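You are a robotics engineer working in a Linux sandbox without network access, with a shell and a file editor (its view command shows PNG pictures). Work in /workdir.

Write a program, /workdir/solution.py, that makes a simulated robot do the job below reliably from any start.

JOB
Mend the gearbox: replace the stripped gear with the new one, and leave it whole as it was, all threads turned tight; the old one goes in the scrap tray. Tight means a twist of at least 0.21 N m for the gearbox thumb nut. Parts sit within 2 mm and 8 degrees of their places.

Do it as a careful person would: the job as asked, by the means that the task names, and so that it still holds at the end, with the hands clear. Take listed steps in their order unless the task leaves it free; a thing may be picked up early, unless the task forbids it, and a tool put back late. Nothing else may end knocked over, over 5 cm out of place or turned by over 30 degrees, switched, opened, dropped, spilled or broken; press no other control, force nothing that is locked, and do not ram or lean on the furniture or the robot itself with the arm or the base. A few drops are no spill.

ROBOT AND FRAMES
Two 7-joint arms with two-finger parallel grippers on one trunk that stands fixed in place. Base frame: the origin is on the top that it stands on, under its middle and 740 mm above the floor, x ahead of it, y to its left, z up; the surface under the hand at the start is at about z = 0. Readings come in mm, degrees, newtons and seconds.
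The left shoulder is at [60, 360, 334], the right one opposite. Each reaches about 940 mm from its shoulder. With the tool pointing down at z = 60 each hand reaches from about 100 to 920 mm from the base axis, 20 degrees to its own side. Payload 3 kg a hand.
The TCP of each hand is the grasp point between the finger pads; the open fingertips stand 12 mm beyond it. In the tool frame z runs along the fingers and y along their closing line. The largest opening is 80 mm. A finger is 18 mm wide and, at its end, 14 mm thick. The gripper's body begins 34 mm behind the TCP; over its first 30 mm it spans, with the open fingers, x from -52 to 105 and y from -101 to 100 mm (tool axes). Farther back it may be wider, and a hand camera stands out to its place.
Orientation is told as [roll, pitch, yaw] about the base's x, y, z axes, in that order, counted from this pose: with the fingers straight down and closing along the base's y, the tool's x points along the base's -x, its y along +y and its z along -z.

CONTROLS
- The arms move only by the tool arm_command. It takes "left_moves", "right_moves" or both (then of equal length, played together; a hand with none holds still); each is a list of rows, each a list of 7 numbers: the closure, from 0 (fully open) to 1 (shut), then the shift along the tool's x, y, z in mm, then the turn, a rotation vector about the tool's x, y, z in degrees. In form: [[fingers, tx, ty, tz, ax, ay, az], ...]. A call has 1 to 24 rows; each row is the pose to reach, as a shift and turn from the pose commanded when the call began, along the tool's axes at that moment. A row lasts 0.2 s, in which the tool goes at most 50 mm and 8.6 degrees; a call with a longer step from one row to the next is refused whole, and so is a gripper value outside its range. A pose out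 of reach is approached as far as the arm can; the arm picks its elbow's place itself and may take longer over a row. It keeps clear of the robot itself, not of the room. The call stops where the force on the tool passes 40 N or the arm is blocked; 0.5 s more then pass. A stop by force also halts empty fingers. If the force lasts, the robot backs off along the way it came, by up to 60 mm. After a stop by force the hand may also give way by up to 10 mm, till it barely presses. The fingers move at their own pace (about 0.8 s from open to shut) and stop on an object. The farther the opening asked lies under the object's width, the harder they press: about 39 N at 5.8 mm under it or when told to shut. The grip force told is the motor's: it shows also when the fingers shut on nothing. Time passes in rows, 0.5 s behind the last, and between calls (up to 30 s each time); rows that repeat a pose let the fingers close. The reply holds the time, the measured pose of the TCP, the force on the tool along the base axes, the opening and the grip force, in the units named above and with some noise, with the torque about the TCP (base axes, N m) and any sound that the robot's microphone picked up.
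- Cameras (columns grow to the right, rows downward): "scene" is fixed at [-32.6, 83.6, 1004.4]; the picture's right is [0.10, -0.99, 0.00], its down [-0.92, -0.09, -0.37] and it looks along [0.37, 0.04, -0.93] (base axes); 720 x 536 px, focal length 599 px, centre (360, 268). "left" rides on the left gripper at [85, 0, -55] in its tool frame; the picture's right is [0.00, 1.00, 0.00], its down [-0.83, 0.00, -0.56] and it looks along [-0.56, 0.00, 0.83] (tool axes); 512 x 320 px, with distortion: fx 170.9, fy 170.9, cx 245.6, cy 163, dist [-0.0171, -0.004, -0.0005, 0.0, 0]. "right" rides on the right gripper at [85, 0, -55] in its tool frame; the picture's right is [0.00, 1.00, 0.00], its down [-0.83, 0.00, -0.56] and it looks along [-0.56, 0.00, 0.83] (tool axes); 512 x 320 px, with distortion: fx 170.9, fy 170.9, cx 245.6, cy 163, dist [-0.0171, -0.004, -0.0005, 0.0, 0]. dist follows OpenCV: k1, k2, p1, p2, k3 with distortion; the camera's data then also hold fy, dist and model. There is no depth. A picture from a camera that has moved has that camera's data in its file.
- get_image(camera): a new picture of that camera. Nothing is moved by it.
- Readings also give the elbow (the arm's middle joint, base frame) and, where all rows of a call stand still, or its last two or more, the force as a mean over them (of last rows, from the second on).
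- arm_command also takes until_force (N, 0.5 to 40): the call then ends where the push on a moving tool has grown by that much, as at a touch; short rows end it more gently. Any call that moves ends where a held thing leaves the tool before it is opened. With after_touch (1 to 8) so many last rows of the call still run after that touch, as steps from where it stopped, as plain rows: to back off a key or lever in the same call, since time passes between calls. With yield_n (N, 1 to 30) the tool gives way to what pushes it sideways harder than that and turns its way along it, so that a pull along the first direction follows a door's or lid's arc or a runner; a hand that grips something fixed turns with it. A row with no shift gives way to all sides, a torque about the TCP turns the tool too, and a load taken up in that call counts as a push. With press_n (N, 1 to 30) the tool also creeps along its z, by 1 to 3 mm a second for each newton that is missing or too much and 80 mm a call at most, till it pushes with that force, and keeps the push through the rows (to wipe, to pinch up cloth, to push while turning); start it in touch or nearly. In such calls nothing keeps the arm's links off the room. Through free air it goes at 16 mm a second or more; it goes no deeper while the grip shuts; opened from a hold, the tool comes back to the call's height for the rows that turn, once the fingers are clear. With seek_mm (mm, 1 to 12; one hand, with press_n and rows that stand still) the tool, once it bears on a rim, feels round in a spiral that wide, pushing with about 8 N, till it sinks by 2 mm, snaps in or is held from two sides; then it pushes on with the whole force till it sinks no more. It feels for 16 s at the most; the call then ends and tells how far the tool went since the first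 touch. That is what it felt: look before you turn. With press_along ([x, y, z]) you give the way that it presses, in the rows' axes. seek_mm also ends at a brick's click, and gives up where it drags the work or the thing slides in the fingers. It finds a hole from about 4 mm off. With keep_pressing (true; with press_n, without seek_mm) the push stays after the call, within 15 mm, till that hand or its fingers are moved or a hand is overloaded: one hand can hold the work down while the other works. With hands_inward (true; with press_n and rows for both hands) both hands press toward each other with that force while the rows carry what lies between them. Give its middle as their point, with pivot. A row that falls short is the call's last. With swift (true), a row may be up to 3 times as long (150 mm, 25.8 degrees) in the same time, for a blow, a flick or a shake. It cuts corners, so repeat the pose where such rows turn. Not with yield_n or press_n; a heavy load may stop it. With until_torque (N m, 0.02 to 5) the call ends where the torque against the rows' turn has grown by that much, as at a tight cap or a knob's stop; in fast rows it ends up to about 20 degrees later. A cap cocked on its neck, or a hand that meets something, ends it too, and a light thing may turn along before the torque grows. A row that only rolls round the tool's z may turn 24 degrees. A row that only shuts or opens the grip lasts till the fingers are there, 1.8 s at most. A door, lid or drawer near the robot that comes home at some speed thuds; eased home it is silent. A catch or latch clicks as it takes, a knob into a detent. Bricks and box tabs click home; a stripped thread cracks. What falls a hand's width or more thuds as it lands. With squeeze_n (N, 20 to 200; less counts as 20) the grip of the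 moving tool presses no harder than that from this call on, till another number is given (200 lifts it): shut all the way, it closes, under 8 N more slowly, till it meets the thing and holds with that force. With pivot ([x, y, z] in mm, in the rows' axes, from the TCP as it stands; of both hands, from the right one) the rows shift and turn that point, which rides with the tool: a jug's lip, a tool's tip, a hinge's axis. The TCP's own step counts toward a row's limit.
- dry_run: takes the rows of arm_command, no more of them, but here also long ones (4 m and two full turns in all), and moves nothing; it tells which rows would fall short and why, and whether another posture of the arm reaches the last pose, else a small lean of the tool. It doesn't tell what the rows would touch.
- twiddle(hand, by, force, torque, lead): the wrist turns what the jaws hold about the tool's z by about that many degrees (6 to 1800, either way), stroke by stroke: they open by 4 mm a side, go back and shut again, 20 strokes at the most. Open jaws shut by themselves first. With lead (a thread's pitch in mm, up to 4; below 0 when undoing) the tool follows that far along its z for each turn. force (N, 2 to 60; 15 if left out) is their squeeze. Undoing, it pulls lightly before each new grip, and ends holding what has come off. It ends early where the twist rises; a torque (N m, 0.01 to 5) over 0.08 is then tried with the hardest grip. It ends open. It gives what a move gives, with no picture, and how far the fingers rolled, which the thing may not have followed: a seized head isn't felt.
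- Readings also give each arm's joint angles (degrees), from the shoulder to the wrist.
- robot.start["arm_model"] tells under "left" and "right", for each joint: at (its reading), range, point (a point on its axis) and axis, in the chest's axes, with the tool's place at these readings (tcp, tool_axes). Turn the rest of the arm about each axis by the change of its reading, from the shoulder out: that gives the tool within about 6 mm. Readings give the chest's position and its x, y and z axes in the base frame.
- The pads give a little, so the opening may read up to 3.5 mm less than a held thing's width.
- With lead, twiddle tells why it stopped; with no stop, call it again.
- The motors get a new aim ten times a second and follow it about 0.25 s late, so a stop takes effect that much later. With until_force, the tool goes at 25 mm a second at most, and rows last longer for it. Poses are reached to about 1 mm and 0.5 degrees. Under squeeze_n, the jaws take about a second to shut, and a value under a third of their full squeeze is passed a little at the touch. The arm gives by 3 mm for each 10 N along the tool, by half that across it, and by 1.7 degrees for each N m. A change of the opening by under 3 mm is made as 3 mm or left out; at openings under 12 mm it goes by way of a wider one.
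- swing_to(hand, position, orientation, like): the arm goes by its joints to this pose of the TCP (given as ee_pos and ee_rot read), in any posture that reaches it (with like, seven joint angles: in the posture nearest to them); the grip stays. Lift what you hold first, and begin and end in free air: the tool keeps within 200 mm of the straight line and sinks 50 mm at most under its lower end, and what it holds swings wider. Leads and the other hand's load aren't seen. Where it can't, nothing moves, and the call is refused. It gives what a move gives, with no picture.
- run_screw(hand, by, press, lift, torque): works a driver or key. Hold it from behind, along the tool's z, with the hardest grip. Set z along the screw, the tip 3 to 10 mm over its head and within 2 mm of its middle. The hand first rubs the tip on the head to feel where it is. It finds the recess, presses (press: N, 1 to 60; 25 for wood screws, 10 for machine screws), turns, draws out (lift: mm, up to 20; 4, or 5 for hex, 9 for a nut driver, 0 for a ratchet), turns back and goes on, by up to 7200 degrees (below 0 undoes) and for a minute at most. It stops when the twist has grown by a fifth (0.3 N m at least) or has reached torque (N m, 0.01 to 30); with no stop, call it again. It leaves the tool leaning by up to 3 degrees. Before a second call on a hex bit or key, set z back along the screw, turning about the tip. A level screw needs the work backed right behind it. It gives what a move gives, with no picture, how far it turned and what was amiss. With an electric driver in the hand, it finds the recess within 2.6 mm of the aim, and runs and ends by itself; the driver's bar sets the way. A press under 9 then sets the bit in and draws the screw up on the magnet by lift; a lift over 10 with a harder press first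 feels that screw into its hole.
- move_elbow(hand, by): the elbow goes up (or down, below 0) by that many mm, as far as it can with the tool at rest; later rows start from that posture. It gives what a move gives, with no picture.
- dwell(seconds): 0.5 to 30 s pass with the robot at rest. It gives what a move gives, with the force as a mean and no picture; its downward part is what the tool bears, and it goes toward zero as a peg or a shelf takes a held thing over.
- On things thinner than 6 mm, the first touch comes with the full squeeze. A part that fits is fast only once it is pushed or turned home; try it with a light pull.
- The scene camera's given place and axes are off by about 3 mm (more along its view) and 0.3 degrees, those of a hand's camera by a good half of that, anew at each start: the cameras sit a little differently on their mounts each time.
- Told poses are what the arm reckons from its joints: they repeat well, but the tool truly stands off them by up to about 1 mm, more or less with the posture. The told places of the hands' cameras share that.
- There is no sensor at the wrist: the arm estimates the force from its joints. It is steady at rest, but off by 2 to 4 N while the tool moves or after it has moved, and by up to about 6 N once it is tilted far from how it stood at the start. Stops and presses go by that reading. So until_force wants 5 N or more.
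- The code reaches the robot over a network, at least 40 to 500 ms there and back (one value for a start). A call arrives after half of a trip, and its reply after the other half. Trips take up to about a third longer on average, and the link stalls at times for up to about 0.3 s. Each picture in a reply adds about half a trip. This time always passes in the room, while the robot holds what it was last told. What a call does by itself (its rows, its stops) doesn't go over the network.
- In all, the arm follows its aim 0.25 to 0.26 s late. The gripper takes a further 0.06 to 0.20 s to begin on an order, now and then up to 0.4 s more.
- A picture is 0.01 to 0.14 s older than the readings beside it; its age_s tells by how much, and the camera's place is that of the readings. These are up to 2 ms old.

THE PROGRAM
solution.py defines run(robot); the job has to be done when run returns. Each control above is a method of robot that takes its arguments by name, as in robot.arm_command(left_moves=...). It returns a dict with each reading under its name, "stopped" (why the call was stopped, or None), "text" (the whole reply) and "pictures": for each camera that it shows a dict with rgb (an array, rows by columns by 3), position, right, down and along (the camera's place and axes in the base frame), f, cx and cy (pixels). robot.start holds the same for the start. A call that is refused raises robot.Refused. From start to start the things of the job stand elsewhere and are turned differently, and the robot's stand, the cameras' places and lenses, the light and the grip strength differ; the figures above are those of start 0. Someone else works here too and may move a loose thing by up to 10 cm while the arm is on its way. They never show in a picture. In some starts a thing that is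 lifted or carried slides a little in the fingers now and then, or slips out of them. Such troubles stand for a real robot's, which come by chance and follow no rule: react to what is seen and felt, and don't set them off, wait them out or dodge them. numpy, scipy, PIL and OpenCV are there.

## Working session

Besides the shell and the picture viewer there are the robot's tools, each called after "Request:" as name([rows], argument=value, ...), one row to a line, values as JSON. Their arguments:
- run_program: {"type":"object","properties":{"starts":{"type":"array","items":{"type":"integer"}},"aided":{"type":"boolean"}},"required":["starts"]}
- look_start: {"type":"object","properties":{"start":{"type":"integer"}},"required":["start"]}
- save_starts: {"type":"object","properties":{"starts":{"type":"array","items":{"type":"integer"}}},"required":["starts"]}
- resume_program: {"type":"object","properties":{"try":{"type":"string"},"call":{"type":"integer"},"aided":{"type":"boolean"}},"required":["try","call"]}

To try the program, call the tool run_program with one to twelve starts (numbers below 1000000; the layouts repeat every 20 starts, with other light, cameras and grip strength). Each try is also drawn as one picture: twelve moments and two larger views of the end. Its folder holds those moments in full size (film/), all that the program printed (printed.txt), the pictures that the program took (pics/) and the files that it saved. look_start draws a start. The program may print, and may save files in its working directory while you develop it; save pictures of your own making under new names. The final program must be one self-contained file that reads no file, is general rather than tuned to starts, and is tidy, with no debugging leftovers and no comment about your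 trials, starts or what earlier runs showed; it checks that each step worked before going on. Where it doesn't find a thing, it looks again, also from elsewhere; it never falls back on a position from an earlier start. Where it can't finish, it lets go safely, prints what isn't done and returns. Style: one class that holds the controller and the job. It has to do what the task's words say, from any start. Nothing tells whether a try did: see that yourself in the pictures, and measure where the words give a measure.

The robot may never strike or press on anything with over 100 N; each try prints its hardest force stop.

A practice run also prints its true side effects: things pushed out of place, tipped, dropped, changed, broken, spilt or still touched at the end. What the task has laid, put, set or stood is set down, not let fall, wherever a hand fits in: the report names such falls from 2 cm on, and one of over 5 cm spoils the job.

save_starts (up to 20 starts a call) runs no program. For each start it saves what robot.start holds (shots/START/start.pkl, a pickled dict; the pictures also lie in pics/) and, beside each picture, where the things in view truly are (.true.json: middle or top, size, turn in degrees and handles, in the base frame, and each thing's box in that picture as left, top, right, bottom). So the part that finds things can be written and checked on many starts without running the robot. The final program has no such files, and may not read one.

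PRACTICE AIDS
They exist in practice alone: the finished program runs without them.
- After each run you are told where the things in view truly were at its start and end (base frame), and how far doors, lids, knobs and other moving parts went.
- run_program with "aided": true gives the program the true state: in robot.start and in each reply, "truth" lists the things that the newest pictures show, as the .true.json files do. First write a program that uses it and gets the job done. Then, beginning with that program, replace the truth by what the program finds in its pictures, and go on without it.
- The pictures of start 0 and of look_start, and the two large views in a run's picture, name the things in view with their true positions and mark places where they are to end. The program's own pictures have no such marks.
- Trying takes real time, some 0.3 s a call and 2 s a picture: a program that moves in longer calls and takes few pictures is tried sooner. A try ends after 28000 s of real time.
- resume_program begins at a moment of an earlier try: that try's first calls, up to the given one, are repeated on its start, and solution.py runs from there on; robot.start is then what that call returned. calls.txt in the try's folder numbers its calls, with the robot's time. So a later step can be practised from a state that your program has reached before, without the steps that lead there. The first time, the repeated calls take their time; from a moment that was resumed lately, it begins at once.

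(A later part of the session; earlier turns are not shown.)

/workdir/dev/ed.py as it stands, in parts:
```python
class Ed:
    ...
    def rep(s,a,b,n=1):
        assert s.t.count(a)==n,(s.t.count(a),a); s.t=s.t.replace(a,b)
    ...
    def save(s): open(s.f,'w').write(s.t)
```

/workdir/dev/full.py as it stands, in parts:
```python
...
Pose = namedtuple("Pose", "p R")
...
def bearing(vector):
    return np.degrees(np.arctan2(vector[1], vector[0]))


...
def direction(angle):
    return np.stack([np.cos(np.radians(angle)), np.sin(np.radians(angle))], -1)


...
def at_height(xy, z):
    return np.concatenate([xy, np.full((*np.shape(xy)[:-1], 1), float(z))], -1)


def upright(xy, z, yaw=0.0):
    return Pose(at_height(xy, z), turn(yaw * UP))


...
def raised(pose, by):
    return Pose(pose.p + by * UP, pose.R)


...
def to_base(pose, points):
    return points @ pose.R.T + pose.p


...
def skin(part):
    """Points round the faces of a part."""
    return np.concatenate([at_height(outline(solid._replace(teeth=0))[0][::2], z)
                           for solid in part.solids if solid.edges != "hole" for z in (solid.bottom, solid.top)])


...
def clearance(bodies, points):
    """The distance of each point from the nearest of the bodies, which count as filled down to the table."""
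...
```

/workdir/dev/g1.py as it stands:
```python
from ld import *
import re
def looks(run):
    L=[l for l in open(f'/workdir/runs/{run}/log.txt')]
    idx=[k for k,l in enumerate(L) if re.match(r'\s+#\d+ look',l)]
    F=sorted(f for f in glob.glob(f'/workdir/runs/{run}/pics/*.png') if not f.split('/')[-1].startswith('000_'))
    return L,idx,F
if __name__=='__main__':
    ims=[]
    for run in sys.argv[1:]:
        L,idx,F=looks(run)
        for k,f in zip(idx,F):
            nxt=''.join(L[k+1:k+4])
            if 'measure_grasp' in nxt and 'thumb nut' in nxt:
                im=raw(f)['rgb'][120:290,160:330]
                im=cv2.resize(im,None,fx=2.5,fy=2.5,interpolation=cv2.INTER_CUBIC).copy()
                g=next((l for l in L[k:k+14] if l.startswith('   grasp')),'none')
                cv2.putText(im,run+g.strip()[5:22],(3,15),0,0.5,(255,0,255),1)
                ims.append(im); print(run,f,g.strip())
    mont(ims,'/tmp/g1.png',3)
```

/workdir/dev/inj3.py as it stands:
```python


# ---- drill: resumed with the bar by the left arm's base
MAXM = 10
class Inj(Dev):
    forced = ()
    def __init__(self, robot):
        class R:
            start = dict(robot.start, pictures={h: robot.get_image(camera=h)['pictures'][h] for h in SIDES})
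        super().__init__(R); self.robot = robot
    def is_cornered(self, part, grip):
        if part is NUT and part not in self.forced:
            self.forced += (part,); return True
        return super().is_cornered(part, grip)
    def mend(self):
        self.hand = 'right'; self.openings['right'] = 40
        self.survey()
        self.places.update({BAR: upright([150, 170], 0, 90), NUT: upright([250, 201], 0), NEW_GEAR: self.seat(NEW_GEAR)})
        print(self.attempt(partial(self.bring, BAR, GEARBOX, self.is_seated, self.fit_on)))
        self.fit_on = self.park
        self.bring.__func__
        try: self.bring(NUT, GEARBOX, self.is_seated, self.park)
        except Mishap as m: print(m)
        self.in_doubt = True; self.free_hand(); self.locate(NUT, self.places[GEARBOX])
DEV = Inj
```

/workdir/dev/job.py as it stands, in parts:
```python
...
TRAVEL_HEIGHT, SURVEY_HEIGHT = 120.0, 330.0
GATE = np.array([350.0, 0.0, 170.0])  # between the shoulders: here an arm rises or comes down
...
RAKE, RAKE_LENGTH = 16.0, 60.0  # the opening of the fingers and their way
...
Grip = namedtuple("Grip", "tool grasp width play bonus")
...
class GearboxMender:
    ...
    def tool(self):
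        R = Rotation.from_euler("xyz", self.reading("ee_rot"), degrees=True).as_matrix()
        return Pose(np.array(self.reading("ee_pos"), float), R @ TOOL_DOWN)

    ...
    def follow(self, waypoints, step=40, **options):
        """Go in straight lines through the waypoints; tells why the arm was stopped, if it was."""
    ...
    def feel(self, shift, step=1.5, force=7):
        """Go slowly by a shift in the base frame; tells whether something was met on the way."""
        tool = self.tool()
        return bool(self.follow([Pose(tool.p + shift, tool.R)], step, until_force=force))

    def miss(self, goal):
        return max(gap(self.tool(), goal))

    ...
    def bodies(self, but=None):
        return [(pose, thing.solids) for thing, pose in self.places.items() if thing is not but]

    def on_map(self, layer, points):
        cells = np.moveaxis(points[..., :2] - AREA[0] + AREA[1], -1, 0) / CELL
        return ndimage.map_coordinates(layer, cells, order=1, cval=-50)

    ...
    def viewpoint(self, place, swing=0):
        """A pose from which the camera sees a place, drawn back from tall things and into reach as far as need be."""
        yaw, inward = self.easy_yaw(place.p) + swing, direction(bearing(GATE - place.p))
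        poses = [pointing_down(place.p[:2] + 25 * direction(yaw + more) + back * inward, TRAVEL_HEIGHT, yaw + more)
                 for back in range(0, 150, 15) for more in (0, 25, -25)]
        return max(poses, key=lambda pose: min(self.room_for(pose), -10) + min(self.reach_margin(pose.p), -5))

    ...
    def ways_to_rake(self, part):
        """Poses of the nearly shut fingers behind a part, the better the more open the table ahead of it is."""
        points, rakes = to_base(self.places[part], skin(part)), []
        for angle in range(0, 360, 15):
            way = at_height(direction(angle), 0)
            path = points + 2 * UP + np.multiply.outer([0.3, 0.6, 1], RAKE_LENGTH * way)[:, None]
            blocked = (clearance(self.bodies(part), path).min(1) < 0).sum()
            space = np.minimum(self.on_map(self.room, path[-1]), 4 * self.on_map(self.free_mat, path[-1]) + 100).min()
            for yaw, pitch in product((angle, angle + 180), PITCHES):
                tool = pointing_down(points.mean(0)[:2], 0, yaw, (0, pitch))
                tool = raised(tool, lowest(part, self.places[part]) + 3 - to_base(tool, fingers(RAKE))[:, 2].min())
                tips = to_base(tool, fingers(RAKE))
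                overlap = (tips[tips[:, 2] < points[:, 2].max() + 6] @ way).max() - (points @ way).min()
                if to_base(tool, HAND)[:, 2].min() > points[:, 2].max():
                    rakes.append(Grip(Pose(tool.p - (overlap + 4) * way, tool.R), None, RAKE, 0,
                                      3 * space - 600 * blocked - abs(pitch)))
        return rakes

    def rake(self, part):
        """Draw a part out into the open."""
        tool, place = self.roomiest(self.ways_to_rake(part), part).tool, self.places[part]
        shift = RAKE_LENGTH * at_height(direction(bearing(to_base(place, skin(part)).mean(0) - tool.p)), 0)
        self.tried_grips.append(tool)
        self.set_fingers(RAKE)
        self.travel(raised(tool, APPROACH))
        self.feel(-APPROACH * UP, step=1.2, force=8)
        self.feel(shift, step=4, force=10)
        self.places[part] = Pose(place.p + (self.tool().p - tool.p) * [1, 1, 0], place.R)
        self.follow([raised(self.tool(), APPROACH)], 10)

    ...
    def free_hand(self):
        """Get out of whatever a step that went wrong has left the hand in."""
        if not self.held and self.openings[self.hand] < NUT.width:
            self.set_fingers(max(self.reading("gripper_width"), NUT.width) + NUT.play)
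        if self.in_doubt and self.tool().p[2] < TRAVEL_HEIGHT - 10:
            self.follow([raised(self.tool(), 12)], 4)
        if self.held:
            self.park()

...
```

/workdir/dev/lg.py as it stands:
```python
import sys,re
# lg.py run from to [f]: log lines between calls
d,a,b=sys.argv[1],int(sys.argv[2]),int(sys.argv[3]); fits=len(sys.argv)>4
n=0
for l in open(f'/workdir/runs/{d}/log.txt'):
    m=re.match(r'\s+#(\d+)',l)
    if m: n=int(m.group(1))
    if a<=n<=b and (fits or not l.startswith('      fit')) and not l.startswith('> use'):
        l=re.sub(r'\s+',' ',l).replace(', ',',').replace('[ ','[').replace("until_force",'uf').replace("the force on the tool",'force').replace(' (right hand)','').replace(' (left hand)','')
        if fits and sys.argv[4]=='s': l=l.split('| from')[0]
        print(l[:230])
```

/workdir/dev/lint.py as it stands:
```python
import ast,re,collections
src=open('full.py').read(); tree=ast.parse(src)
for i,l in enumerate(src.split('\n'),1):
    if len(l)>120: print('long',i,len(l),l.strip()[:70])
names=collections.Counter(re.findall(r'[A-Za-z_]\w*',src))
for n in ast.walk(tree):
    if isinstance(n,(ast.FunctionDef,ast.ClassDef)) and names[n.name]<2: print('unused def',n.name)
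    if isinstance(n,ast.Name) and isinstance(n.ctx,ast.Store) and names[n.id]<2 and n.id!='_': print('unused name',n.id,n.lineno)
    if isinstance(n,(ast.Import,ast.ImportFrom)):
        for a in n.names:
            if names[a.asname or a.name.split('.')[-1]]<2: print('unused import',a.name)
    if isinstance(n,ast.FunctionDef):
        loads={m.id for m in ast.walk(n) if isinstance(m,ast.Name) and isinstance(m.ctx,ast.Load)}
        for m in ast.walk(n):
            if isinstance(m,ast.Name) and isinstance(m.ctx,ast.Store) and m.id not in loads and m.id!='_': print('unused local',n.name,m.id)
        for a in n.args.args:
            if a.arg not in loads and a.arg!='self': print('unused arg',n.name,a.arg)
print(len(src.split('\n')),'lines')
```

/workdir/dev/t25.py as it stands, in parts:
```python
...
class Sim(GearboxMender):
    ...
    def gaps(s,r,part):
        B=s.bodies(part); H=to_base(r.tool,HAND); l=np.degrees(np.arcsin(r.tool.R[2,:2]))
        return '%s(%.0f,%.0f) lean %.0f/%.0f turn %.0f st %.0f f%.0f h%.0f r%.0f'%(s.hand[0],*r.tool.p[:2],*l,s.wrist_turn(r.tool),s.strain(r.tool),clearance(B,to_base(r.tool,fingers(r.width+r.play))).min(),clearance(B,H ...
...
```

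```bash
cd /workdir; python dev/lg.py 036_start97 0 50
```

```text
> survey 
 #1 t322 r n12 [349. -50.5 330.8] [-0.2,19.7,0.0] F [1.5,0.3,0.6] Tz -0.13 w 39.8 Ey -358 lat -10 
 #2 look right w 39.8 tcp [349.0,-50.5,330.8] 
> bring bridge bar gearbox 
> locate bridge bar 
> calibrate 
 #3 t329 r n19 [286.1 49.4 120.1] [0.2,0.0,143.7] F [1.7,1.2,1.5] Tz 0.12 w 39.8 Ey -247 lat -7 
 #4 look right w 39.8 tcp [286.1,49.4,120.1] 
 #5 t332 r n10 [326.7 59.6 120. ] [0.2,-0.3,68.5] F [-0.1,0.1,1.1] Tz -0.16 w 39.8 Ey -229 lat 6 
 #6 look right w 39.8 tcp [326.7,59.6,120.0] 
 #7 t335 r n10 [349.6 24.5 120.4] [-0.1,0.3,-6.4] F [-0.4,-1.5,-0.1] Tz -0.05 w 39.8 Ey -237 lat 17 
 #8 look right w 39.8 tcp [349.6,24.5,120.4] 
 #9 t339 r n14 [160.4 183.7 118.9] [-0.4,0.2,92.6] F [0.9,0.8,1.9] Tz -0.07 w 39.8 Ey -178 lat -7 
 #10 look right w 39.8 tcp [160.4,183.7,118.9] 
 = [140. 177.1 0.7] yaw 106.8 tilt 0.4 mid [140. 177.1 4.7] TRUE [] 
> pick bridge bar 
> reach_for bridge bar 
 = [140.1 177.1 12.7] turn 103 lean [-0.4 -0.1] play 14 w 26 bonus 0 strain 38 of 884 
> rake bridge bar 
 = [185.9 150.7 15.3] turn 62 lean [0. 0.] play 0 w 16 bonus -44 strain 4 of 960 
 #11 t346 r n1 [160.4 184. 119.1] [-0.4,0.1,92.4] F [0.7,0.7,2.2] Tz -0.04 w 15.8 Ey -178 lat -7 
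 #12 t348 r n8 [185.9 150.7 120. ] [-0.2,-0.1,150.0] F [0.2,1.3,1.4] Tz -0.04 w 15.8 Ey -202 lat -24 
 #13 t352 r n16 {'uf': 14} [185.8 150.7 39.9] [0.4,-0.2,149.9] F [2.2,-0.8,1.4] Tz 0.1 w 15.8 Ey -153 lat -31 
 #14 t357 r n21 {'uf': 8} [185.4 151.1 15.5] [0.3,-0.2,149.9] F [-1.2,2.1,0.6] Tz 0.08 w 15.8 Ey -139 lat -32 
 #15 t361 r n16 {'uf': 10} [134.1 180. 14.7] [0.4,-0.1,149.9] F [0.7,1.2,0.4] Tz -0.09 w 15.8 Ey -124 lat -34 
 #16 t362 r n3 [133.6 180.1 39.5] [0.3,-0.2,149.9] F [0.4,0.6,-0.5] Tz -0.13 w 15.8 Ey -138 lat -35 
!! MISHAP the bridge bar could not be gripped where it lay 
 #17 t364 r n1 [133.7 180.1 39.7] [0.4,-0.2,149.9] F [0.4,0.6,-0.4] Tz -0.15 w 35.8 Ey -138 lat -35 
 #18 t365 r n4 [134.1 180.4 51.9] [0.4,-0.2,149.9] F [1.3,0.7,0.8] Tz -0.14 w 35.8 Ey -145 lat -34 
> bring bridge bar gearbox 
> locate bridge bar 
 #19 t368 r n10 [154.2 175.3 120.6] [-0.1,0.0,99.2] F [0.7,1.7,-0.6] Tz 0.0 w 35.8 Ey -185 lat -10 
 #20 look right w 35.8 tcp [154.2,175.3,120.6] 
 #21 t371 r n12 [134.7 145.2 120.1] [-0.2,0.3,-165.6] F [1.8,-1.8,1.9] Tz -0.01 w 35.8 Ey -207 lat -33 
 #22 look right w 35.8 tcp [134.7,145.2,120.1] 
 #23 t377 r n22 [193.1 153. 119.6] [-0.3,0.2,28.8] F [0.0,-0.8,0.7] Tz 0.08 w 35.8 Ey -190 lat 12 
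 #24 look right w 35.8 tcp [193.1,153.0,119.6] 
> search_askew bridge bar 
 = [115.8 196.4 0.7] yaw 144.5 tilt 0.7 mid [115.9 196.4 4.7] TRUE [] 
> pick bridge bar 
> reach_for bridge bar 
 = [105.3 181.5 14.3] turn -43 lean [-4. 0.3] play 14 w 26 bonus -112 strain 3 of 844 
> rake bridge bar 
 = [145. 179.6 17.5] turn 57 lean [-20. 0.] play 0 w 16 bonus -134 strain 25 of 912 
 #25 t394 r n1 [193. 153. 119.6] [-0.3,0.2,29.1] F [0.1,-0.9,0.8] Tz 0.04 w 15.8 Ey -191 lat 11 
 #26 t398 r n16 [145.3 179.8 119.9] [0.0,-20.4,150.1] F [1.5,1.8,0.9] Tz 0.08 w 15.8 Ey -201 lat -76 
 #27 t402 r n16 {'uf': 14} [144.7 179.5 41.8] [0.2,-19.9,150.0] F [0.1,2.5,0.3] Tz 0.29 w 15.8 Ey -159 lat -97 
 #28 t406 r n21 {'uf': 8} [144.9 180. 17.5] [0.2,-19.9,150.0] F [3.5,3.5,2.3] Tz 0.29 w 15.8 Ey -146 lat -102 
 #29 t409 r n16 {'uf': 10} [127.7 189.3 18.6] [-0.3,-19.8,149.8] F [3.1,0.1,3.8] Tz 0.12 w 15.7 Ey -139 lat -100 stopped in row 8: force changed by as much as was asked 
 #30 t410 r n3 [128.2 188.4 41.8] [-0.2,-19.8,149.7] F [0.6,3.8,2.1] Tz 0.19 w 15.8 Ey -152 lat -96 
!! MISHAP the bridge bar could not be gripped where it lay 
 #31 t411 r n1 [128.4 189.1 41.6] [-0.2,-19.8,149.7] F [0.6,2.2,2.1] Tz 0.1 w 35.8 Ey -152 lat -96 
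 #32 t413 r n4 [128.1 189.2 54.5] [-0.2,-19.8,149.7] F [-0.1,2.3,1.8] Tz -0.05 w 35.8 Ey -159 lat -94 
> bring bridge bar gearbox 
> locate bridge bar 
 #33 t416 r n10 [153.2 183.3 119.4] [0.1,-0.1,98.2] F [0.0,-0.2,1.5] Tz -0.01 w 35.8 Ey -181 lat -16 
 #34 look right w 35.8 tcp [153.2,183.3,119.4] 
 #35 t419 r n12 [144. 143.2 119.9] [0.3,-0.1,-166.5] F [0.4,0.9,1.7] Tz -0.04 w 35.8 Ey -209 lat -38 
 #36 look right w 35.8 tcp [144.0,143.2,119.9] 
 #37 t425 r n22 [190.1 161.2 120.1] [0.1,0.0,27.6] F [0.8,-0.7,-0.6] Tz 0.01 w 35.8 Ey -188 lat 7 
 #38 look right w 35.8 tcp [190.1,161.2,120.1] 
> search_askew bridge bar 
 = [109.5 200.4 0.3] yaw 145.7 tilt 0.9 mid [109.5 200.4 4.3] TRUE [] 
> pick bridge bar 
> reach_for bridge bar 
 = [90.4 172.3 13.8] turn -43 lean [0. 0.8] play 14 w 26 bonus -112 strain 3 of 844 
 #39 t438 r n1 [190.2 161. 120. ] [0.1,0.0,27.9] F [0.7,-0.4,-0.7] Tz 0.02 w 39.8 Ey -188 lat 6 
 #40 t440 r n4 [91. 172.3 120.4] [0.5,-0.3,55.5] F [0.2,1.1,0.6] Tz 0.0 w 39.8 Ey -188 lat -7 
 #41 t444 r n17 {'uf': 14} [90.6 171.9 38.8] [0.9,0.2,55.7] F [0.9,1.5,0.7] Tz 0.08 w 39.8 Ey -137 lat -13 
 #42 look right w 39.8 tcp [90.6,171.9,38.8] 
 #43 t446 r n1 [89.4 172.5 39.1] [0.4,-0.3,55.8] F [-0.7,0.0,1.5] Tz -0.06 w 39.8 Ey -137 lat -11 
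 #44 t447 r n1 [90.1 172.2 38.5] [-0.1,-0.3,55.2] F [0.3,-0.9,0.6] Tz 0.1 w 39.8 Ey -136 lat -8 
 #45 t452 r n21 {'uf': 8} [90.2 172.6 13.8] [-0.2,-0.3,55.2] F [0.2,-1.2,0.7] Tz 0.06 w 39.8 Ey -121 lat -8 
 #46 t453 r n1 [90.2 172.7 13.9] [-0.2,-0.4,55.2] F [0.1,-1.0,0.9] Tz 0.1 w 25.0 Ey -121 lat -8 
> lift 
 #47 t455 r n5 {'uf': 12} [90.1 171.9 28.2] [-0.1,-0.2,55.2] F [0.0,-0.6,-0.3] Tz -0.08 w 25.0 Ey -130 lat -9 
 grasp [-33.7 -0.1 13.7] [0.3 -0. -0. ] 
> fit_on 
 = [284.2 43.3 75.6] turn -101 lean [-0.3 -0. ] play 4.5 w 26 bonus 150 strain 54 of 2 
 #48 t456 r n16 [90.4 171.9 100.1] [-0.1,-0.4,55.2] F [-0.9,-0.7,-0.3] Tz -0.12 w 0.0 Ey -175 lat -8 stopped in row 4: the held thing left the tool right hand out of reach,approached as far as the arm can: row 3 (row 3: the arm wo
!! MISHAP the bridge bar has slipped out of the fingers 
 #49 t457 r n1 [90.4 171.9 99.9] [-0.1,-0.3,55.2] F [-1.0,-0.6,-0.3] Tz -0.11 w 36.0 Ey -175 lat -8 
 #50 t459 r n4 [90.5 172.2 106.5] [-0.1,-0.3,55.2] F [-1.1,0.9,1.3] Tz -0.07 w 36.0 Ey -179 lat -9 right hand out of reach,approached as far as the arm can: row 3 (row 3: the arm would meet the other arm; short by 3.0 mm and 0.0 d
> bring bridge bar gearbox 
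> locate bridge bar 
```

View /workdir/runs/036_start97/film.png

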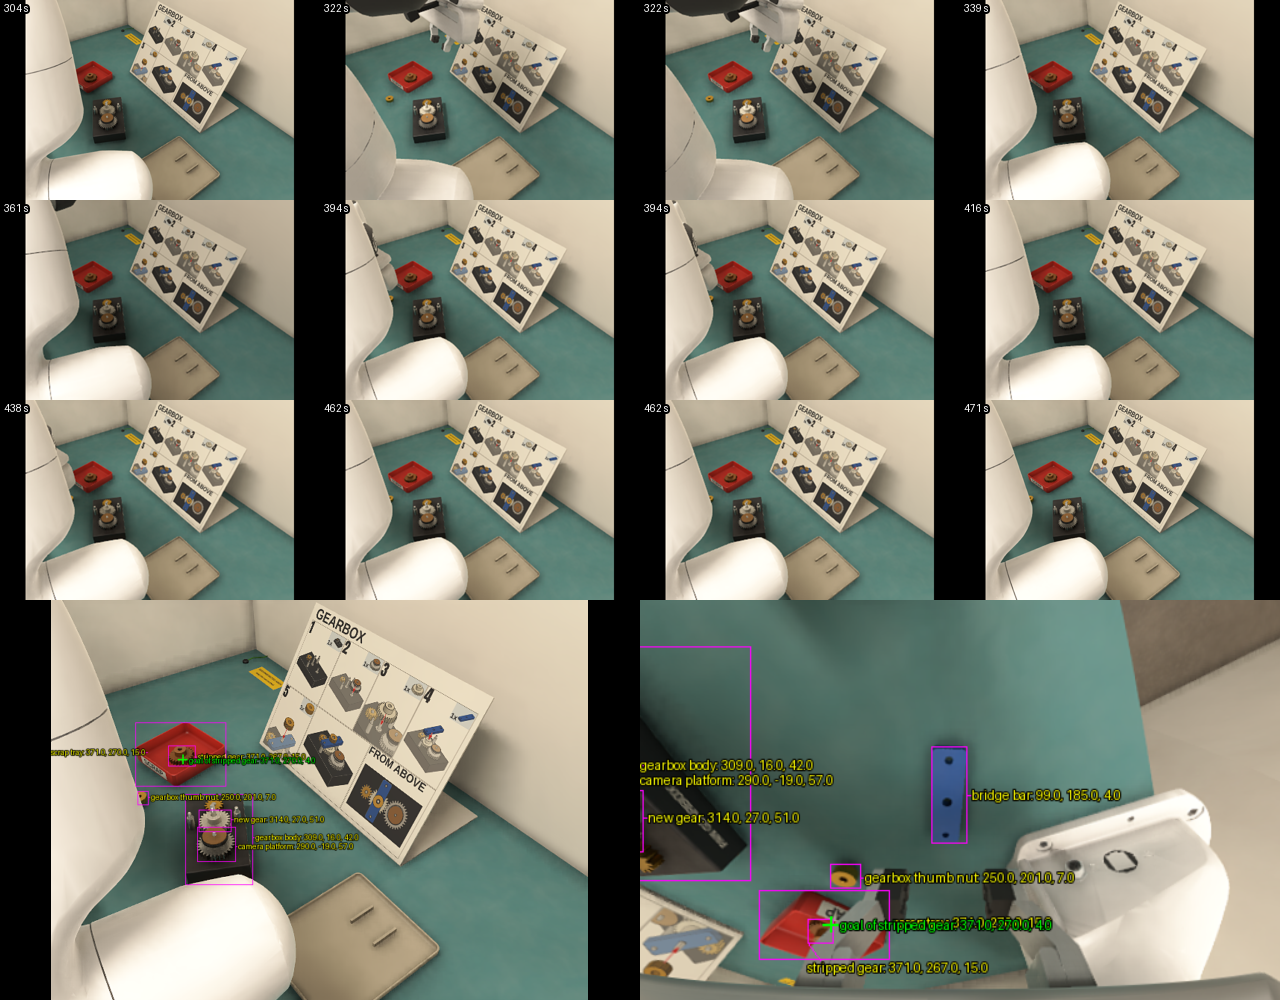

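```bash
cd /workdir; python dev/lg.py 036_start97 50 56 | cut -c1-260; grep -m3 -n "other arm" runs/036_start97/log.txt | cut -c1-900; cat dev/t30.py
```

```text
 #50 t459 r n4 [90.5 172.2 106.5] [-0.1,-0.3,55.2] F [-1.1,0.9,1.3] Tz -0.07 w 36.0 Ey -179 lat -9 right hand out of reach,approached as far as the arm can: row 3 (row 3: the arm would meet the other arm; short by 3.0 mm and 0.0 d
> bring bridge bar gearbox 
> locate bridge bar 
 #51 t460 r n8 [90.5 172.1 106.3] [-0.1,-0.3,55.2] F [-1.0,1.0,1.3] Tz -0.07 w 36.0 Ey -179 lat -9 right hand out of reach,approached as far as the arm can: row 1 (row 1: the arm would meet the other arm; short by 14.0 mm and 0.0 
!! MISHAP the hand did not get where it was sent 
 #52 t460 r n4 [90.4 172.1 106.3] [-0.1,-0.3,55.2] F [-1.1,0.9,1.3] Tz -0.09 w 36.0 Ey -179 lat -9 right hand out of reach,approached as far as the arm can: row 1 (row 1: the arm would meet the other arm; short by 3.0 mm and 0.0 d
> bring bridge bar gearbox 
> locate bridge bar 
> survey bridge bar 
 #53 t461 r n15 [90.4 172.1 106.3] [-0.1,-0.3,55.2] F [-1.1,1.0,1.3] Tz -0.1 w 36.0 Ey -179 lat -9 right hand out of reach,approached as far as the arm can: row 1 (row 1: the arm would meet the other arm; short by 14.0 mm and 0.0 
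!! MISHAP the hand did not get where it was sent 
 #54 t462 r n4 [90.4 172.1 106.3] [-0.1,-0.3,55.2] F [-1.1,0.9,1.3] Tz -0.09 w 36.0 Ey -179 lat -9 right hand out of reach,approached as far as the arm can: row 1 (row 1: the arm would meet the other arm; short by 3.0 mm and 0.0 d
> bring bridge bar gearbox 
> locate bridge bar 
> survey bridge bar 
 #55 t463 r n15 [90.4 172.1 106.3] [-0.1,-0.3,55.2] F [-1.1,0.9,1.3] Tz -0.1 w 36.0 Ey -179 lat -9 right hand out of reach,approached as far as the arm can: row 1 (row 1: the arm would meet the other arm; short by 14.0 mm and 0.0 
!! MISHAP the hand did not get where it was sent 
 #56 t464 r n4 [90.4 172.1 106.3] [-0.1,-0.3,55.2] F [-1.1,0.9,1.3] Tz -0.11 w 36.0 Ey -179 lat -9 right hand out of reach,approached as far as the arm can: row 1 (row 1: the arm would meet the other arm; short by 3.0 mm and 0.0 d
> bring bridge bar gearbox 
> locate bridge bar 
> survey bridge bar 
140:   #48 t456 r n16  [ 90.4 171.9 100.1] [-0.1, -0.4, 55.2] F [-0.9, -0.7, -0.3] Tz -0.12 w 0.0 Ey -175 lat -8 stopped in row 4 (right hand): the held thing left the tool right hand out of reach, approached as far as the arm can: row 3 (row 3: the arm would meet the other arm; short by 20.0 mm and 0.0 degrees)
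143:   #50 t459 r n4  [ 90.5 172.2 106.5] [-0.1, -0.3, 55.2] F [-1.1, 0.9, 1.3] Tz -0.07 w 36.0 Ey -179 lat -9  right hand out of reach, approached as far as the arm can: row 3 (row 3: the arm would meet the other arm; short by 3.0 mm and 0.0 degrees)
146:   #51 t460 r n8  [ 90.5 172.1 106.3] [-0.1, -0.3, 55.2] F [-1.0, 1.0, 1.3] Tz -0.07 w 36.0 Ey -179 lat -9  right hand out of reach, approached as far as the arm can: row 1 (row 1: the arm would meet the other arm; short by 14.0 mm and 0.0 degrees)
"""parking offline: where the nut and the bar are put, and how much room is left after a 10 cm move"""
from t25 import *
import glob, importlib
class Sim2(Sim):
    def __init__(s,run):
        s.hand='right'; s.places={}; s.held=None; s.tried_grips=[]; s.in_doubt=False; s.open_table=None; s.searched=[]; s.dropped=None
        v=load(looks(run)[2][0],85); found={t:likely_places(v,t,*AREA) for t in (GEARBOX,SCRAP_TRAY,SPARES_TRAY)}
        s.places={t:p[0][1] for t,p in found.items() if p and p[0][0]>0.55}; s.map_table(v)
        s.places[NEW_GEAR]=next(s.leads(v,NEW_GEAR)); s.places.update({p:s.seat(p) for p in (NUT,BAR,OLD_GEAR)})
def one(run):
    s=Sim2(run); gb=s.places[GEARBOX]; o=f'{run[9:]:>3} gb {gb.p[:2].round()}'
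    s.hand=s.best_hand(gb)[0]
    for P in (NUT,BAR):
        s.held=P; s.grasp=Pose(P.depth*UP,GRIP_AXES); s.width=P.width; s.park(); q=s.places[P]=compose(s.goal.tool,s.grasp)
        o+=f' | {q.p[:2].round()} room {s.on_map(s.room,q.p[None])[0]:.0f} mat {s.on_map(s.free_mat,q.p[None])[0]:.0f} gb {apart(q,gb):.0f} reach {s.reach_margin(q.p):.0f}'
    im=np.dstack([np.clip(s.room,0,255),np.clip(s.free_mat*3,0,255),(s.room>200)*120]).astype(np.uint8)[::-1,::-1].copy()
    for t,p in s.places.items():
        c=(p.p[:2]-AREA[0]+AREA[1])/CELL; cv2.circle(im,(im.shape[1]-int(c[1]),im.shape[0]-int(c[0])),5,(255,255,255) if t in (NUT,BAR) else (255,0,0),-1)
    return o,im
if __name__=='__main__':
    from multiprocessing import Pool
    runs=[glob.glob(f'/workdir/runs/03[01]_start{n}')[0].split('/')[-1] for n in range(80,100)]
    with Pool(2) as p: R=p.map(one,runs)
    for o,_ in R: print(o)
    ims=[cv2.resize(i,None,fx=.75,fy=.75) for _,i in R]
    cv2.imwrite('/tmp/v.png',np.vstack([np.hstack(ims[k:k+4]) for k in range(0,20,4)]))
```

```bash
cd /workdir/dev; cat > /tmp/edit.py <<'EOF'
from ed import Ed
e=Ed('job.py')
e.rep('''            blocked = (clearance(self.bodies(part), path).min(1) < 0).sum()
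            space = np.minimum(self.on_map(self.room, path[-1]), 4 * self.on_map(self.free_mat, path[-1]) + 100).min()
''','''            gaps = clearance(self.bodies(part), path).min(1)
            worth = 10 * min(self.on_map(self.room, path[-1]).min(), 100 + gaps[-1]) - 600 * (gaps < 0).sum()
''')
e.rep('''                    rakes.append(Grip(Pose(tool.p - (overlap + 4) * way, tool.R), None, RAKE, 0,
                                      3 * space - 600 * blocked - abs(pitch)))
''','''                    rakes.append(Grip(Pose(tool.p - (overlap + 4) * way, tool.R), None, RAKE, 0, worth - abs(pitch)))
''')
e.rep('''        if self.in_doubt and self.tool().p[2] < TRAVEL_HEIGHT - 10:
            self.follow([raised(self.tool(), 12)], 4)
''','''        if self.in_doubt and self.tool().p[2] < TRAVEL_HEIGHT - 3:
            higher = raised(self.tool(), 12)
            self.follow([higher], 4)
            if self.miss(higher) > 6:
                self.feel(40 * toward(higher.p, GATE), step=4, force=10)
''')
e.rep('''        shift = RAKE_LENGTH * at_height(direction(bearing(to_base(place, skin(part)).mean(0) - tool.p)), 0)
''','')
e.rep('self.feel(shift, step=4, force=10)\n        self.places[part]','self.feel(RAKE_LENGTH * toward(tool.p, to_base(place, skin(part)).mean(0)), step=4, force=10)\n        self.places[part]')
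e.rep('direction(bearing(GATE - place.p))','toward(place.p, GATE)[:2]')
e.save()
e=Ed('core.py')
e.rep('''def upright(xy, z, yaw=0.0):''','''def toward(source, target):
    """The level direction from one point to another."""
    return at_height(direction(bearing(target - source)), 0)


def upright(xy, z, yaw=0.0):''')
e.save()
EOF
PYTHONPATH=. python /tmp/edit.py; ./mk.sh; cat full.py dbg.py inj3.py > ../solution.py; python lint.py
```

```text
unused local likely_places score
unused local likely_places score
unused def __init__
1423 lines
```

Request:
resume_program(try="031_start97", call=141)

```text
start 97: the program ran to its end; ended at 556 s after 95 calls; force stops 0; side effects: none; picture: runs/037_start97/film.png
truly, at the start (base frame, mm): gearbox body middle [309.0, 16.0, 42.0], turned -118.0 degrees; camera platform middle [290.0, -19.0, 57.0], turned -118.0 degrees; new gear middle [320.0, -243.0, 15.0], turned -90.0 degrees; bridge bar middle [314.0, 27.0, 66.0], turned -118.0 degrees; gearbox thumb nut middle [314.0, 27.0, 77.0], turned -118.0 degrees; stripped gear middle [316.0, 26.0, 51.0], turned -118.0 degrees; pan scrap top [371.0, 270.0, 4.0], turned -80.0 degrees; scrap tray middle [371.0, 270.0, 15.0], turned -80.0 degrees; gearbox leaflet middle [615.0, 3.0, 133.0], turned -90.0 degrees; spares tray middle [355.0, -268.0, 6.0], turned -90.0 degrees
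truly, at the end (base frame, mm): gearbox body middle [309.0, 16.0, 42.0], turned -118.0 degrees; camera platform middle [290.0, -19.0, 57.0], turned -116.0 degrees; new gear middle [314.0, 27.0, 51.0], turned -104.0 degrees; bridge bar middle [314.0, 27.0, 66.0], turned -118.0 degrees; gearbox thumb nut middle [276.0, 155.0, 7.0], turned 105.0 degrees; stripped gear middle [371.0, 267.0, 15.0], turned -141.0 degrees; pan scrap top [371.0, 270.0, 4.0], turned -80.0 degrees; scrap tray middle [371.0, 270.0, 15.0], turned -80.0 degrees; gearbox leaflet middle [615.0, 3.0, 133.0], turned -90.0 degrees; spares tray middle [355.0, -268.0, 6.0], turned -90.0 degrees
Trying again: the bridge bar could not be gripped where it lay.
Trying again: the hand did not get where it was sent.
True
the thumb nut could not be gripped where it lay
t 556.0 calls 93 emax 0 twists []
```

```bash
cd /workdir; python dev/lg.py 037_start97 9 45 | cut -c1-260; echo; python dev/lg.py 037_start97 76 95 | cut -c1-200
```

```text
 #9 t339 r n14 [160.9 185.6 119.3] [0.1,0.3,92.4] F [1.4,1.2,2.1] Tz -0.02 w 39.8 Ey -178 lat -11 
 #10 look right w 39.8 tcp [160.9,185.6,119.3] 
 = [140.2 176.8 0.8] yaw 106.8 tilt 0.4 mid [140.2 176.8 4.8] TRUE [] 
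> pick bridge bar 
> reach_for bridge bar 
 = [140.3 176.8 12.8] turn 103 lean [-0.3 -0.3] play 14 w 26 bonus 0 strain 38 of 844 
> rake bridge bar 
 = [173.3 143.7 16.6] turn 46 lean [-8. 0.] play 0 w 16 bonus -57 strain 5 of 960 
 #11 t346 r n1 [160.9 185.4 119.2] [0.1,0.2,92.2] F [1.8,1.4,2.3] Tz 0.01 w 15.8 Ey -178 lat -12 
 #12 t348 r n6 [173.6 144.1 119.9] [-0.3,-8.1,135.4] F [1.6,2.1,0.6] Tz 0.01 w 15.8 Ey -211 lat -29 
 #13 t352 r n16 {'uf': 14} [173.3 143.3 41.4] [0.3,-8.0,135.0] F [2.6,0.0,2.5] Tz -0.09 w 15.8 Ey -162 lat -43 
 #14 t357 r n21 {'uf': 8} [173.4 143.4 16.2] [0.3,-8.0,135.0] F [-1.9,2.0,1.9] Tz 0.1 w 15.8 Ey -146 lat -47 
 #15 t361 r n16 {'uf': 10} [130.6 185.7 16. ] [0.3,-8.0,135.1] F [0.1,0.9,1.9] Tz 0.01 w 15.8 Ey -125 lat -38 
 #16 t362 r n3 [130.9 185.8 41. ] [0.3,-8.0,135.0] F [1.7,0.8,-0.9] Tz -0.04 w 15.8 Ey -139 lat -37 
!! MISHAP the bridge bar could not be gripped where it lay 
 #17 t364 r n1 [131. 185.9 41. ] [0.3,-8.0,134.5] F [0.9,0.4,-0.6] Tz -0.01 w 35.8 Ey -139 lat -37 
 #18 t365 r n4 [130.6 185.8 52.7] [0.3,-8.0,134.5] F [1.0,0.5,0.5] Tz -0.17 w 35.8 Ey -146 lat -36 
> bring bridge bar gearbox 
> locate bridge bar 
 #19 t368 r n8 [162. 185. 120.3] [0.0,0.0,98.4] F [0.2,0.7,-0.7] Tz -0.11 w 35.8 Ey -178 lat -6 
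 #20 look right w 35.8 tcp [162.0,185.0,120.3] 
 #21 t371 r n12 [152.3 143.3 120.6] [0.1,0.0,-166.2] F [1.2,1.2,2.1] Tz -0.15 w 35.8 Ey -208 lat -30 
 #22 look right w 35.8 tcp [152.3,143.3,120.6] 
 #23 t376 r n22 [188. 172. 120.2] [-0.2,-0.3,27.9] F [0.6,0.8,0.1] Tz 0.08 w 35.8 Ey -179 lat 16 
 #24 look right w 35.8 tcp [188.0,172.0,120.2] 
> search_askew bridge bar 
 = [115.1 203.6 0.4] yaw 135.1 tilt 0.6 mid [115.1 203.6 4.4] TRUE [] 
> pick bridge bar 
> reach_for bridge bar 
 = [90.3 178.6 15.1] turn -54 lean [-8. 0.6] play 14 w 26 bonus -142 strain 7 of 844 
> rake bridge bar 
 = [97.3 221.4 16.3] turn 37 lean [-8. -0.] play 0 w 16 bonus 586 strain 4 of 960 
 #25 t394 r n1 [187.8 172.1 120.4] [-0.2,-0.3,28.1] F [0.5,0.5,0.3] Tz 0.11 w 15.8 Ey -180 lat 16 
 #26 t396 r n14 [129.6 203.7 119.5] [1.0,-2.3,96.8] F [1.3,0.3,1.1] Tz -0.12 w 15.8 Ey -171 lat -10 right hand out of reach,approached as far as the arm can: row 10 (row 10: the arm would meet the other arm; short by 7.0 mm and 8.
!! MISHAP the hand did not get where it was sent 
 #27 t397 r n1 [129.6 203.7 119.4] [1.0,-2.3,96.8] F [1.3,0.3,1.1] Tz -0.12 w 35.8 Ey -171 lat -10 
> bring bridge bar gearbox 
> locate bridge bar 
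 #28 t398 r n1 [157.4 189.8 120.9] [0.0,-0.2,96.6] F [-0.5,-0.1,1.0] Tz 0.0 w 35.8 Ey -176 lat -6 
 #29 look right w 35.8 tcp [157.4,189.8,120.9] 
 #30 t402 r n12 [147.6 149.4 119.7] [0.2,0.0,-168.5] F [-0.7,1.3,-1.2] Tz 0.13 w 35.8 Ey -205 lat -35 
 #31 look right w 35.8 tcp [147.6,149.4,119.7] 
 #32 t407 r n22 [194.3 165.7 119.8] [0.0,0.1,26.1] F [1.1,-0.5,0.2] Tz 0.02 w 35.8 Ey -184 lat 8 
 #33 look right w 35.8 tcp [194.3,165.7,119.8] 
> search_askew bridge bar 
 = [114.8 203.8 0.3] yaw 135.0 tilt 0.5 mid [114.8 203.7 4.3] TRUE [] 
> pick bridge bar 
> reach_for bridge bar 
 = [90.2 179.1 15.5] turn -54 lean [-12. 0.5] play 14 w 26 bonus -142 strain 31 of 844 
 #34 t421 r n1 [194.3 165.7 119.7] [0.0,0.1,26.1] F [1.2,-0.6,0.2] Tz 0.0 w 39.8 Ey -184 lat 8 
 #35 t423 r n4 [90.5 178.9 119.9] [0.4,-12.4,45.0] F [1.4,1.2,-0.5] Tz 0.0 w 39.8 Ey -190 lat -5 
 #36 t427 r n16 {'uf': 14} [90. 178.3 39.9] [0.4,-11.7,44.9] F [-1.0,0.0,-0.1] Tz 0.04 w 39.8 Ey -136 lat -12 
 #37 look right w 39.8 tcp [90.0,178.3,39.9] 
 #38 t428 r n1 [90.4 179.1 41.4] [0.4,-11.7,45.0] F [-1.2,-1.1,0.9] Tz -0.11 w 39.8 Ey -137 lat -12 
 #39 t433 r n21 {'uf': 8} [90. 179.1 16.7] [0.4,-11.8,45.0] F [-1.4,1.1,1.2] Tz -0.05 w 39.8 Ey -121 lat -12 
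 #40 t435 r n1 [90.1 179. 16.8] [0.4,-12.3,44.9] F [-0.2,2.1,1.4] Tz 0.02 w 24.8 Ey -121 lat -10 
> lift 
 #41 t437 r n6 {'uf': 12} [90.5 178.9 31.1] [0.4,-12.2,44.9] F [0.4,0.0,-0.6] Tz -0.15 w 24.8 Ey -130 lat -12 
 grasp [-30.6 -0.1 23.3] [12. 0. 0.] 
> fit_on 
> park 
> set_down 
 = [190. 100. 33.1] turn -86 lean [0. 0.] play 4.5 w 25 bonus 22 strain 24 of 1440 
 #42 t440 r n11 [189.5 100.5 120.8] [-0.2,0.2,-0.1] F [-0.1,0.5,2.0] Tz -0.1 w 24.8 Ey -229 lat -11 
 #43 t444 r n15 {'uf': 10} [189.6 100.2 47.5] [-0.2,0.1,-0.1] F [0.6,0.0,-0.8] Tz 0.07 w 24.8 Ey -177 lat -18 
 #44 t448 r n21 {'uf': 7} [189.5 100. 30.8] [-0.2,-0.2,-0.1] F [0.5,0.4,1.4] Tz 0.04 w 24.8 Ey -165 lat -17 stopped in row 21: force changed by as much as was asked 
 #45 t450 r n1 [189.5 100.1 31. ] [-0.2,-0.2,-0.1] F [0.5,0.4,1.8] Tz 0.03 w 30.7 Ey -165 lat -16 
> bring bridge bar gearbox 
> locate bridge bar 

 #76 t522 r n16 [323.7 50.7 119.7] [0.1,0.1,68.8] F [2.8,-0.4,-0.2] Tz 0.0 w 31.0 Ey -246 lat -17 
 #77 look right w 31.0 tcp [323.7,50.7,119.7] 
 = [314.2 26.9 63.1] yaw 62.2 tilt 0.0 mid [314.2 26.9 67.1] TRUE [] 
> bring thumb nut gearbox 
> locate thumb nut 
 #78 t524 r n6 [252.9 225.3 120.1] [-0.2,0.4,83.4] F [1.1,-0.2,-0.5] Tz -0.08 w 31.0 Ey -160 lat -36 
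 #79 look right w 31.0 tcp [252.9,225.3,120.1] 
 = [250.3 201.3 0.9] yaw 0.0 tilt 0.6 mid [250.3 201.3 7.9] TRUE [] 
> pick thumb nut 
> reach_for thumb nut 
 = [250.3 201.4 15.4] turn 22 lean [0.6 0.2] play 14 w 28 bonus 0 strain 1 of 2160 
> rake thumb nut 
 = [236.9 224.6 16.4] turn 35 lean [-4. 0.] play 0 w 16 bonus 1284 strain 2 of 864 
 #80 t527 r n1 [252.8 225. 120. ] [-0.2,0.2,83.4] F [0.3,0.4,-0.7] Tz -0.07 w 16.2 Ey -160 lat -36 
 #81 t529 r n5 [236.6 225.7 119.5] [-0.3,-4.1,120.2] F [1.1,0.2,1.5] Tz 0.07 w 16.2 Ey -172 lat -62 
 #82 t533 r n16 {'uf': 14} [236.9 223.8 41.8] [0.2,-4.0,119.9] F [0.3,-0.5,1.4] Tz 0.26 w 16.2 Ey -140 lat -68 
 #83 t538 r n21 {'uf': 8} [237.1 224.3 17.3] [0.2,-4.0,119.9] F [0.0,-2.2,0.7] Tz 0.04 w 16.2 Ey -129 lat -69 
 #84 t542 r n16 {'uf': 10} [266.9 172.4 16.9] [0.2,-4.0,119.9] F [0.4,0.9,0.8] Tz -0.05 w 16.2 Ey -155 lat -70 
 #85 t543 r n3 [267. 172.1 41.8] [0.2,-4.0,119.9] F [0.7,-0.6,2.1] Tz -0.11 w 16.2 Ey -167 lat -70 
!! MISHAP the thumb nut could not be gripped where it lay 
 #86 t544 r n1 [267.1 172.2 41.7] [0.2,-4.0,119.4] F [1.2,-0.8,2.0] Tz -0.13 w 36.2 Ey -167 lat -69 
 #87 t546 r n4 [267.1 172.1 54.4] [0.2,-4.0,119.4] F [-0.6,1.9,0.8] Tz -0.19 w 36.2 Ey -172 lat -68 
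> locate thumb nut 
 #88 t548 r n9 [285. 173.7 118.9] [0.2,0.1,78.7] F [0.6,0.9,1.2] Tz 0.03 w 36.2 Ey -189 lat -38 
 #89 look right w 36.2 tcp [285.0,173.7,118.9] 
 #90 t551 r n9 [259.4 161.3 120.6] [-0.3,0.2,148.9] F [0.7,0.4,-0.3] Tz -0.16 w 36.2 Ey -207 lat -61 
 #91 look right w 36.2 tcp [259.4,161.3,120.6] 
 #92 t556 r n18 [304.6 153.1 119.7] [0.0,0.6,8.4] F [0.0,-0.5,0.9] Tz 0.15 w 36.2 Ey -189 lat -12 
 #93 look right w 36.2 tcp [304.6,153.1,119.7] 
> search_askew thumb nut 
 = [276.2 154.9 0. ] yaw 6.1 tilt 0.6 mid [276.2 155. 7. ] TRUE [] 
```

```bash
cd /workdir/dev; cat t25.py | head -40; ls ../runs/037_start97/pics | head; cat ld.py
```

```text
"""flip planning offline: upside-down part -> regrips until upright"""
from ds import *
import full, time
from ld import load
from g1 import looks
class Done(Exception): pass
class Sim(GearboxMender):
    def __init__(s,run):
        L,idx,F=looks(run); s.hand='right'; s.places={}; s.held=None; s.tried_grips=[]; s.in_doubt=True; s.open_table=None; s.searched=[]; s.dropped=None
        v=load(F[0],85); found={t:likely_places(v,t,*AREA) for t in (GEARBOX,SCRAP_TRAY,SPARES_TRAY)}
        s.places={t:p[0][1] for t,p in found.items() if p and p[0][0]>0.55}; s.map_table(v)
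    def gaps(s,r,part):
        B=s.bodies(part); H=to_base(r.tool,HAND); l=np.degrees(np.arcsin(r.tool.R[2,:2]))
        return '%s(%.0f,%.0f) lean %.0f/%.0f turn %.0f st %.0f f%.0f h%.0f r%.0f'%(s.hand[0],*r.tool.p[:2],*l,s.wrist_turn(r.tool),s.strain(r.tool),clearance(B,to_base(r.tool,fingers(r.width+r.play))).min(),clearance(B,H).min(),s.on_map(s.room,H).min())
    def set_down(s,spots,floor):
        s.goal=s.roomiest(s.ways_to_set_down(spots,floor),s.held)
def rest(part,p):
    t=tilt(p); lo,hi=(73,112) if part is NUT else (74,95.7); c=to_base(p,rim_centre(part)); a=bearing(p.R[:,2])
    T=0 if t<lo else 90 if t<hi else 180
    R=turn(a*UP)@turn([0,T,0]); q=Pose(c-R@rim_centre(part),R); return raised(q,-lowest(part,q))
def one(a):
    run,name,seed=a; part=TH[name]; s=Sim(run); g=np.random.default_rng(seed); gb=s.places[GEARBOX]
    if part is NEW_GEAR:
        for P in (NUT,BAR):
            s.held=P; s.grasp=Pose(P.depth*UP,GRIP_AXES); s.width=P.width; s.park(); s.places[P]=compose(s.goal.tool,s.grasp)
    s.held=None
    while True:
        xy=gb.p[:2]+direction(g.uniform(0,360))*g.uniform(70,170)
        if s.on_map(s.open_table,xy[None])[0]>15 and clearance(s.bodies(),at_height(xy[None],1))[0]>part.solids[-1].half_x+4 and s.on_map(s.room,xy[None])[0]>30: break
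    s.places[part]=rest(part,Pose(at_height(xy,20),turn([0,179,0]))); o=f'{run} {name} {xy.round()}'; t=time.time(); tl=[]
    for k in range(5):
        h,m=s.best_hand(s.places[part],gb); s.hand=h if m>=0 else s.best_hand(s.places[part])[0]
        r=s.roomiest(s.ways_to_grip(part),part); s.held,s.grasp,s.width=part,r.grasp,r.width
        d=f'\n    pick {s.gaps(r,part)}'
        if s.holds_square(): break
        s.park(); p=compose(s.goal.tool,s.grasp); s.places[part]=rest(part,p); s.held=None; tl.append(round(tilt(p)))
        if V: o+=d+f' | put {s.gaps(s.goal,part)} -> {tilt(p):.0f}'
    return o+f'  tilts {tl} {(time.time()-t)/(k+1):.0f}s'
V='-v' in sys.argv
if __name__=='__main__':
178_left.json
178_left.png
179_right.json
179_right.png
182_right.json
182_right.png
184_right.json
184_right.png
186_right.json
186_right.png
import json, glob, numpy as np, cv2, sys
sys.path.insert(0,'/workdir/dev')
from PIL import Image
from core import *
from truth import truth
np.set_printoptions(precision=2,suppress=True,linewidth=200)
def raw(f):
    d=json.load(open(f[:-4]+'.json')); d['rgb']=np.array(Image.open(f).convert('RGB')); d['file']=f
    for k in ('position','right','down','along','dist'):
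        if k in d: d[k]=np.array(d[k],float)
    return d
def mont(ims,out,cols):
    w=max(i.shape[1] for i in ims); h=max(i.shape[0] for i in ims)
    M=np.zeros((h*((len(ims)+cols-1)//cols),w*cols,3),np.uint8)
    for k,i in enumerate(ims): M[k//cols*h:k//cols*h+i.shape[0],k%cols*w:k%cols*w+i.shape[1]]=i
    Image.fromarray(M).save(out)
_a=np.radians(34.28); AT=np.array([[0,1,0],[-np.cos(_a),0,-np.sin(_a)],[-np.sin(_a),0,np.cos(_a)]])
RIG=Pose(np.array([85.,0,-55]),AT)
def load(f,w=80,m=np.zeros(6)):
    d=raw(f); R=np.array([d['right'],d['down'],d['along']]).T@AT
    return make_view(d,d['position']-R@RIG.p,RIG,m,w)
def overlay(v,items,sc=3,crop=True):
    P=[]
    for thing,pose in items:
        for s in thing.solids:
            if s.edges!='none' or len(thing.solids)==4: P.append(project(v,to_base(pose,at_height(outline(s)[0],s.top))))
    px=np.concatenate(P)
    x0,y0=np.maximum(px.min(0)-15,0).astype(int) if crop else (0,0); x1,y1=(px.max(0)+15).astype(int) if crop else (512,320)
    im=cv2.resize(v['rgb'][y0:y1,x0:x1],None,fx=sc,fy=sc,interpolation=cv2.INTER_CUBIC).copy()
    for p in px: cv2.circle(im,tuple(np.round((p-[x0,y0]+.5)*sc-.5).astype(int)),1,(255,0,255),-1)
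    return im
```

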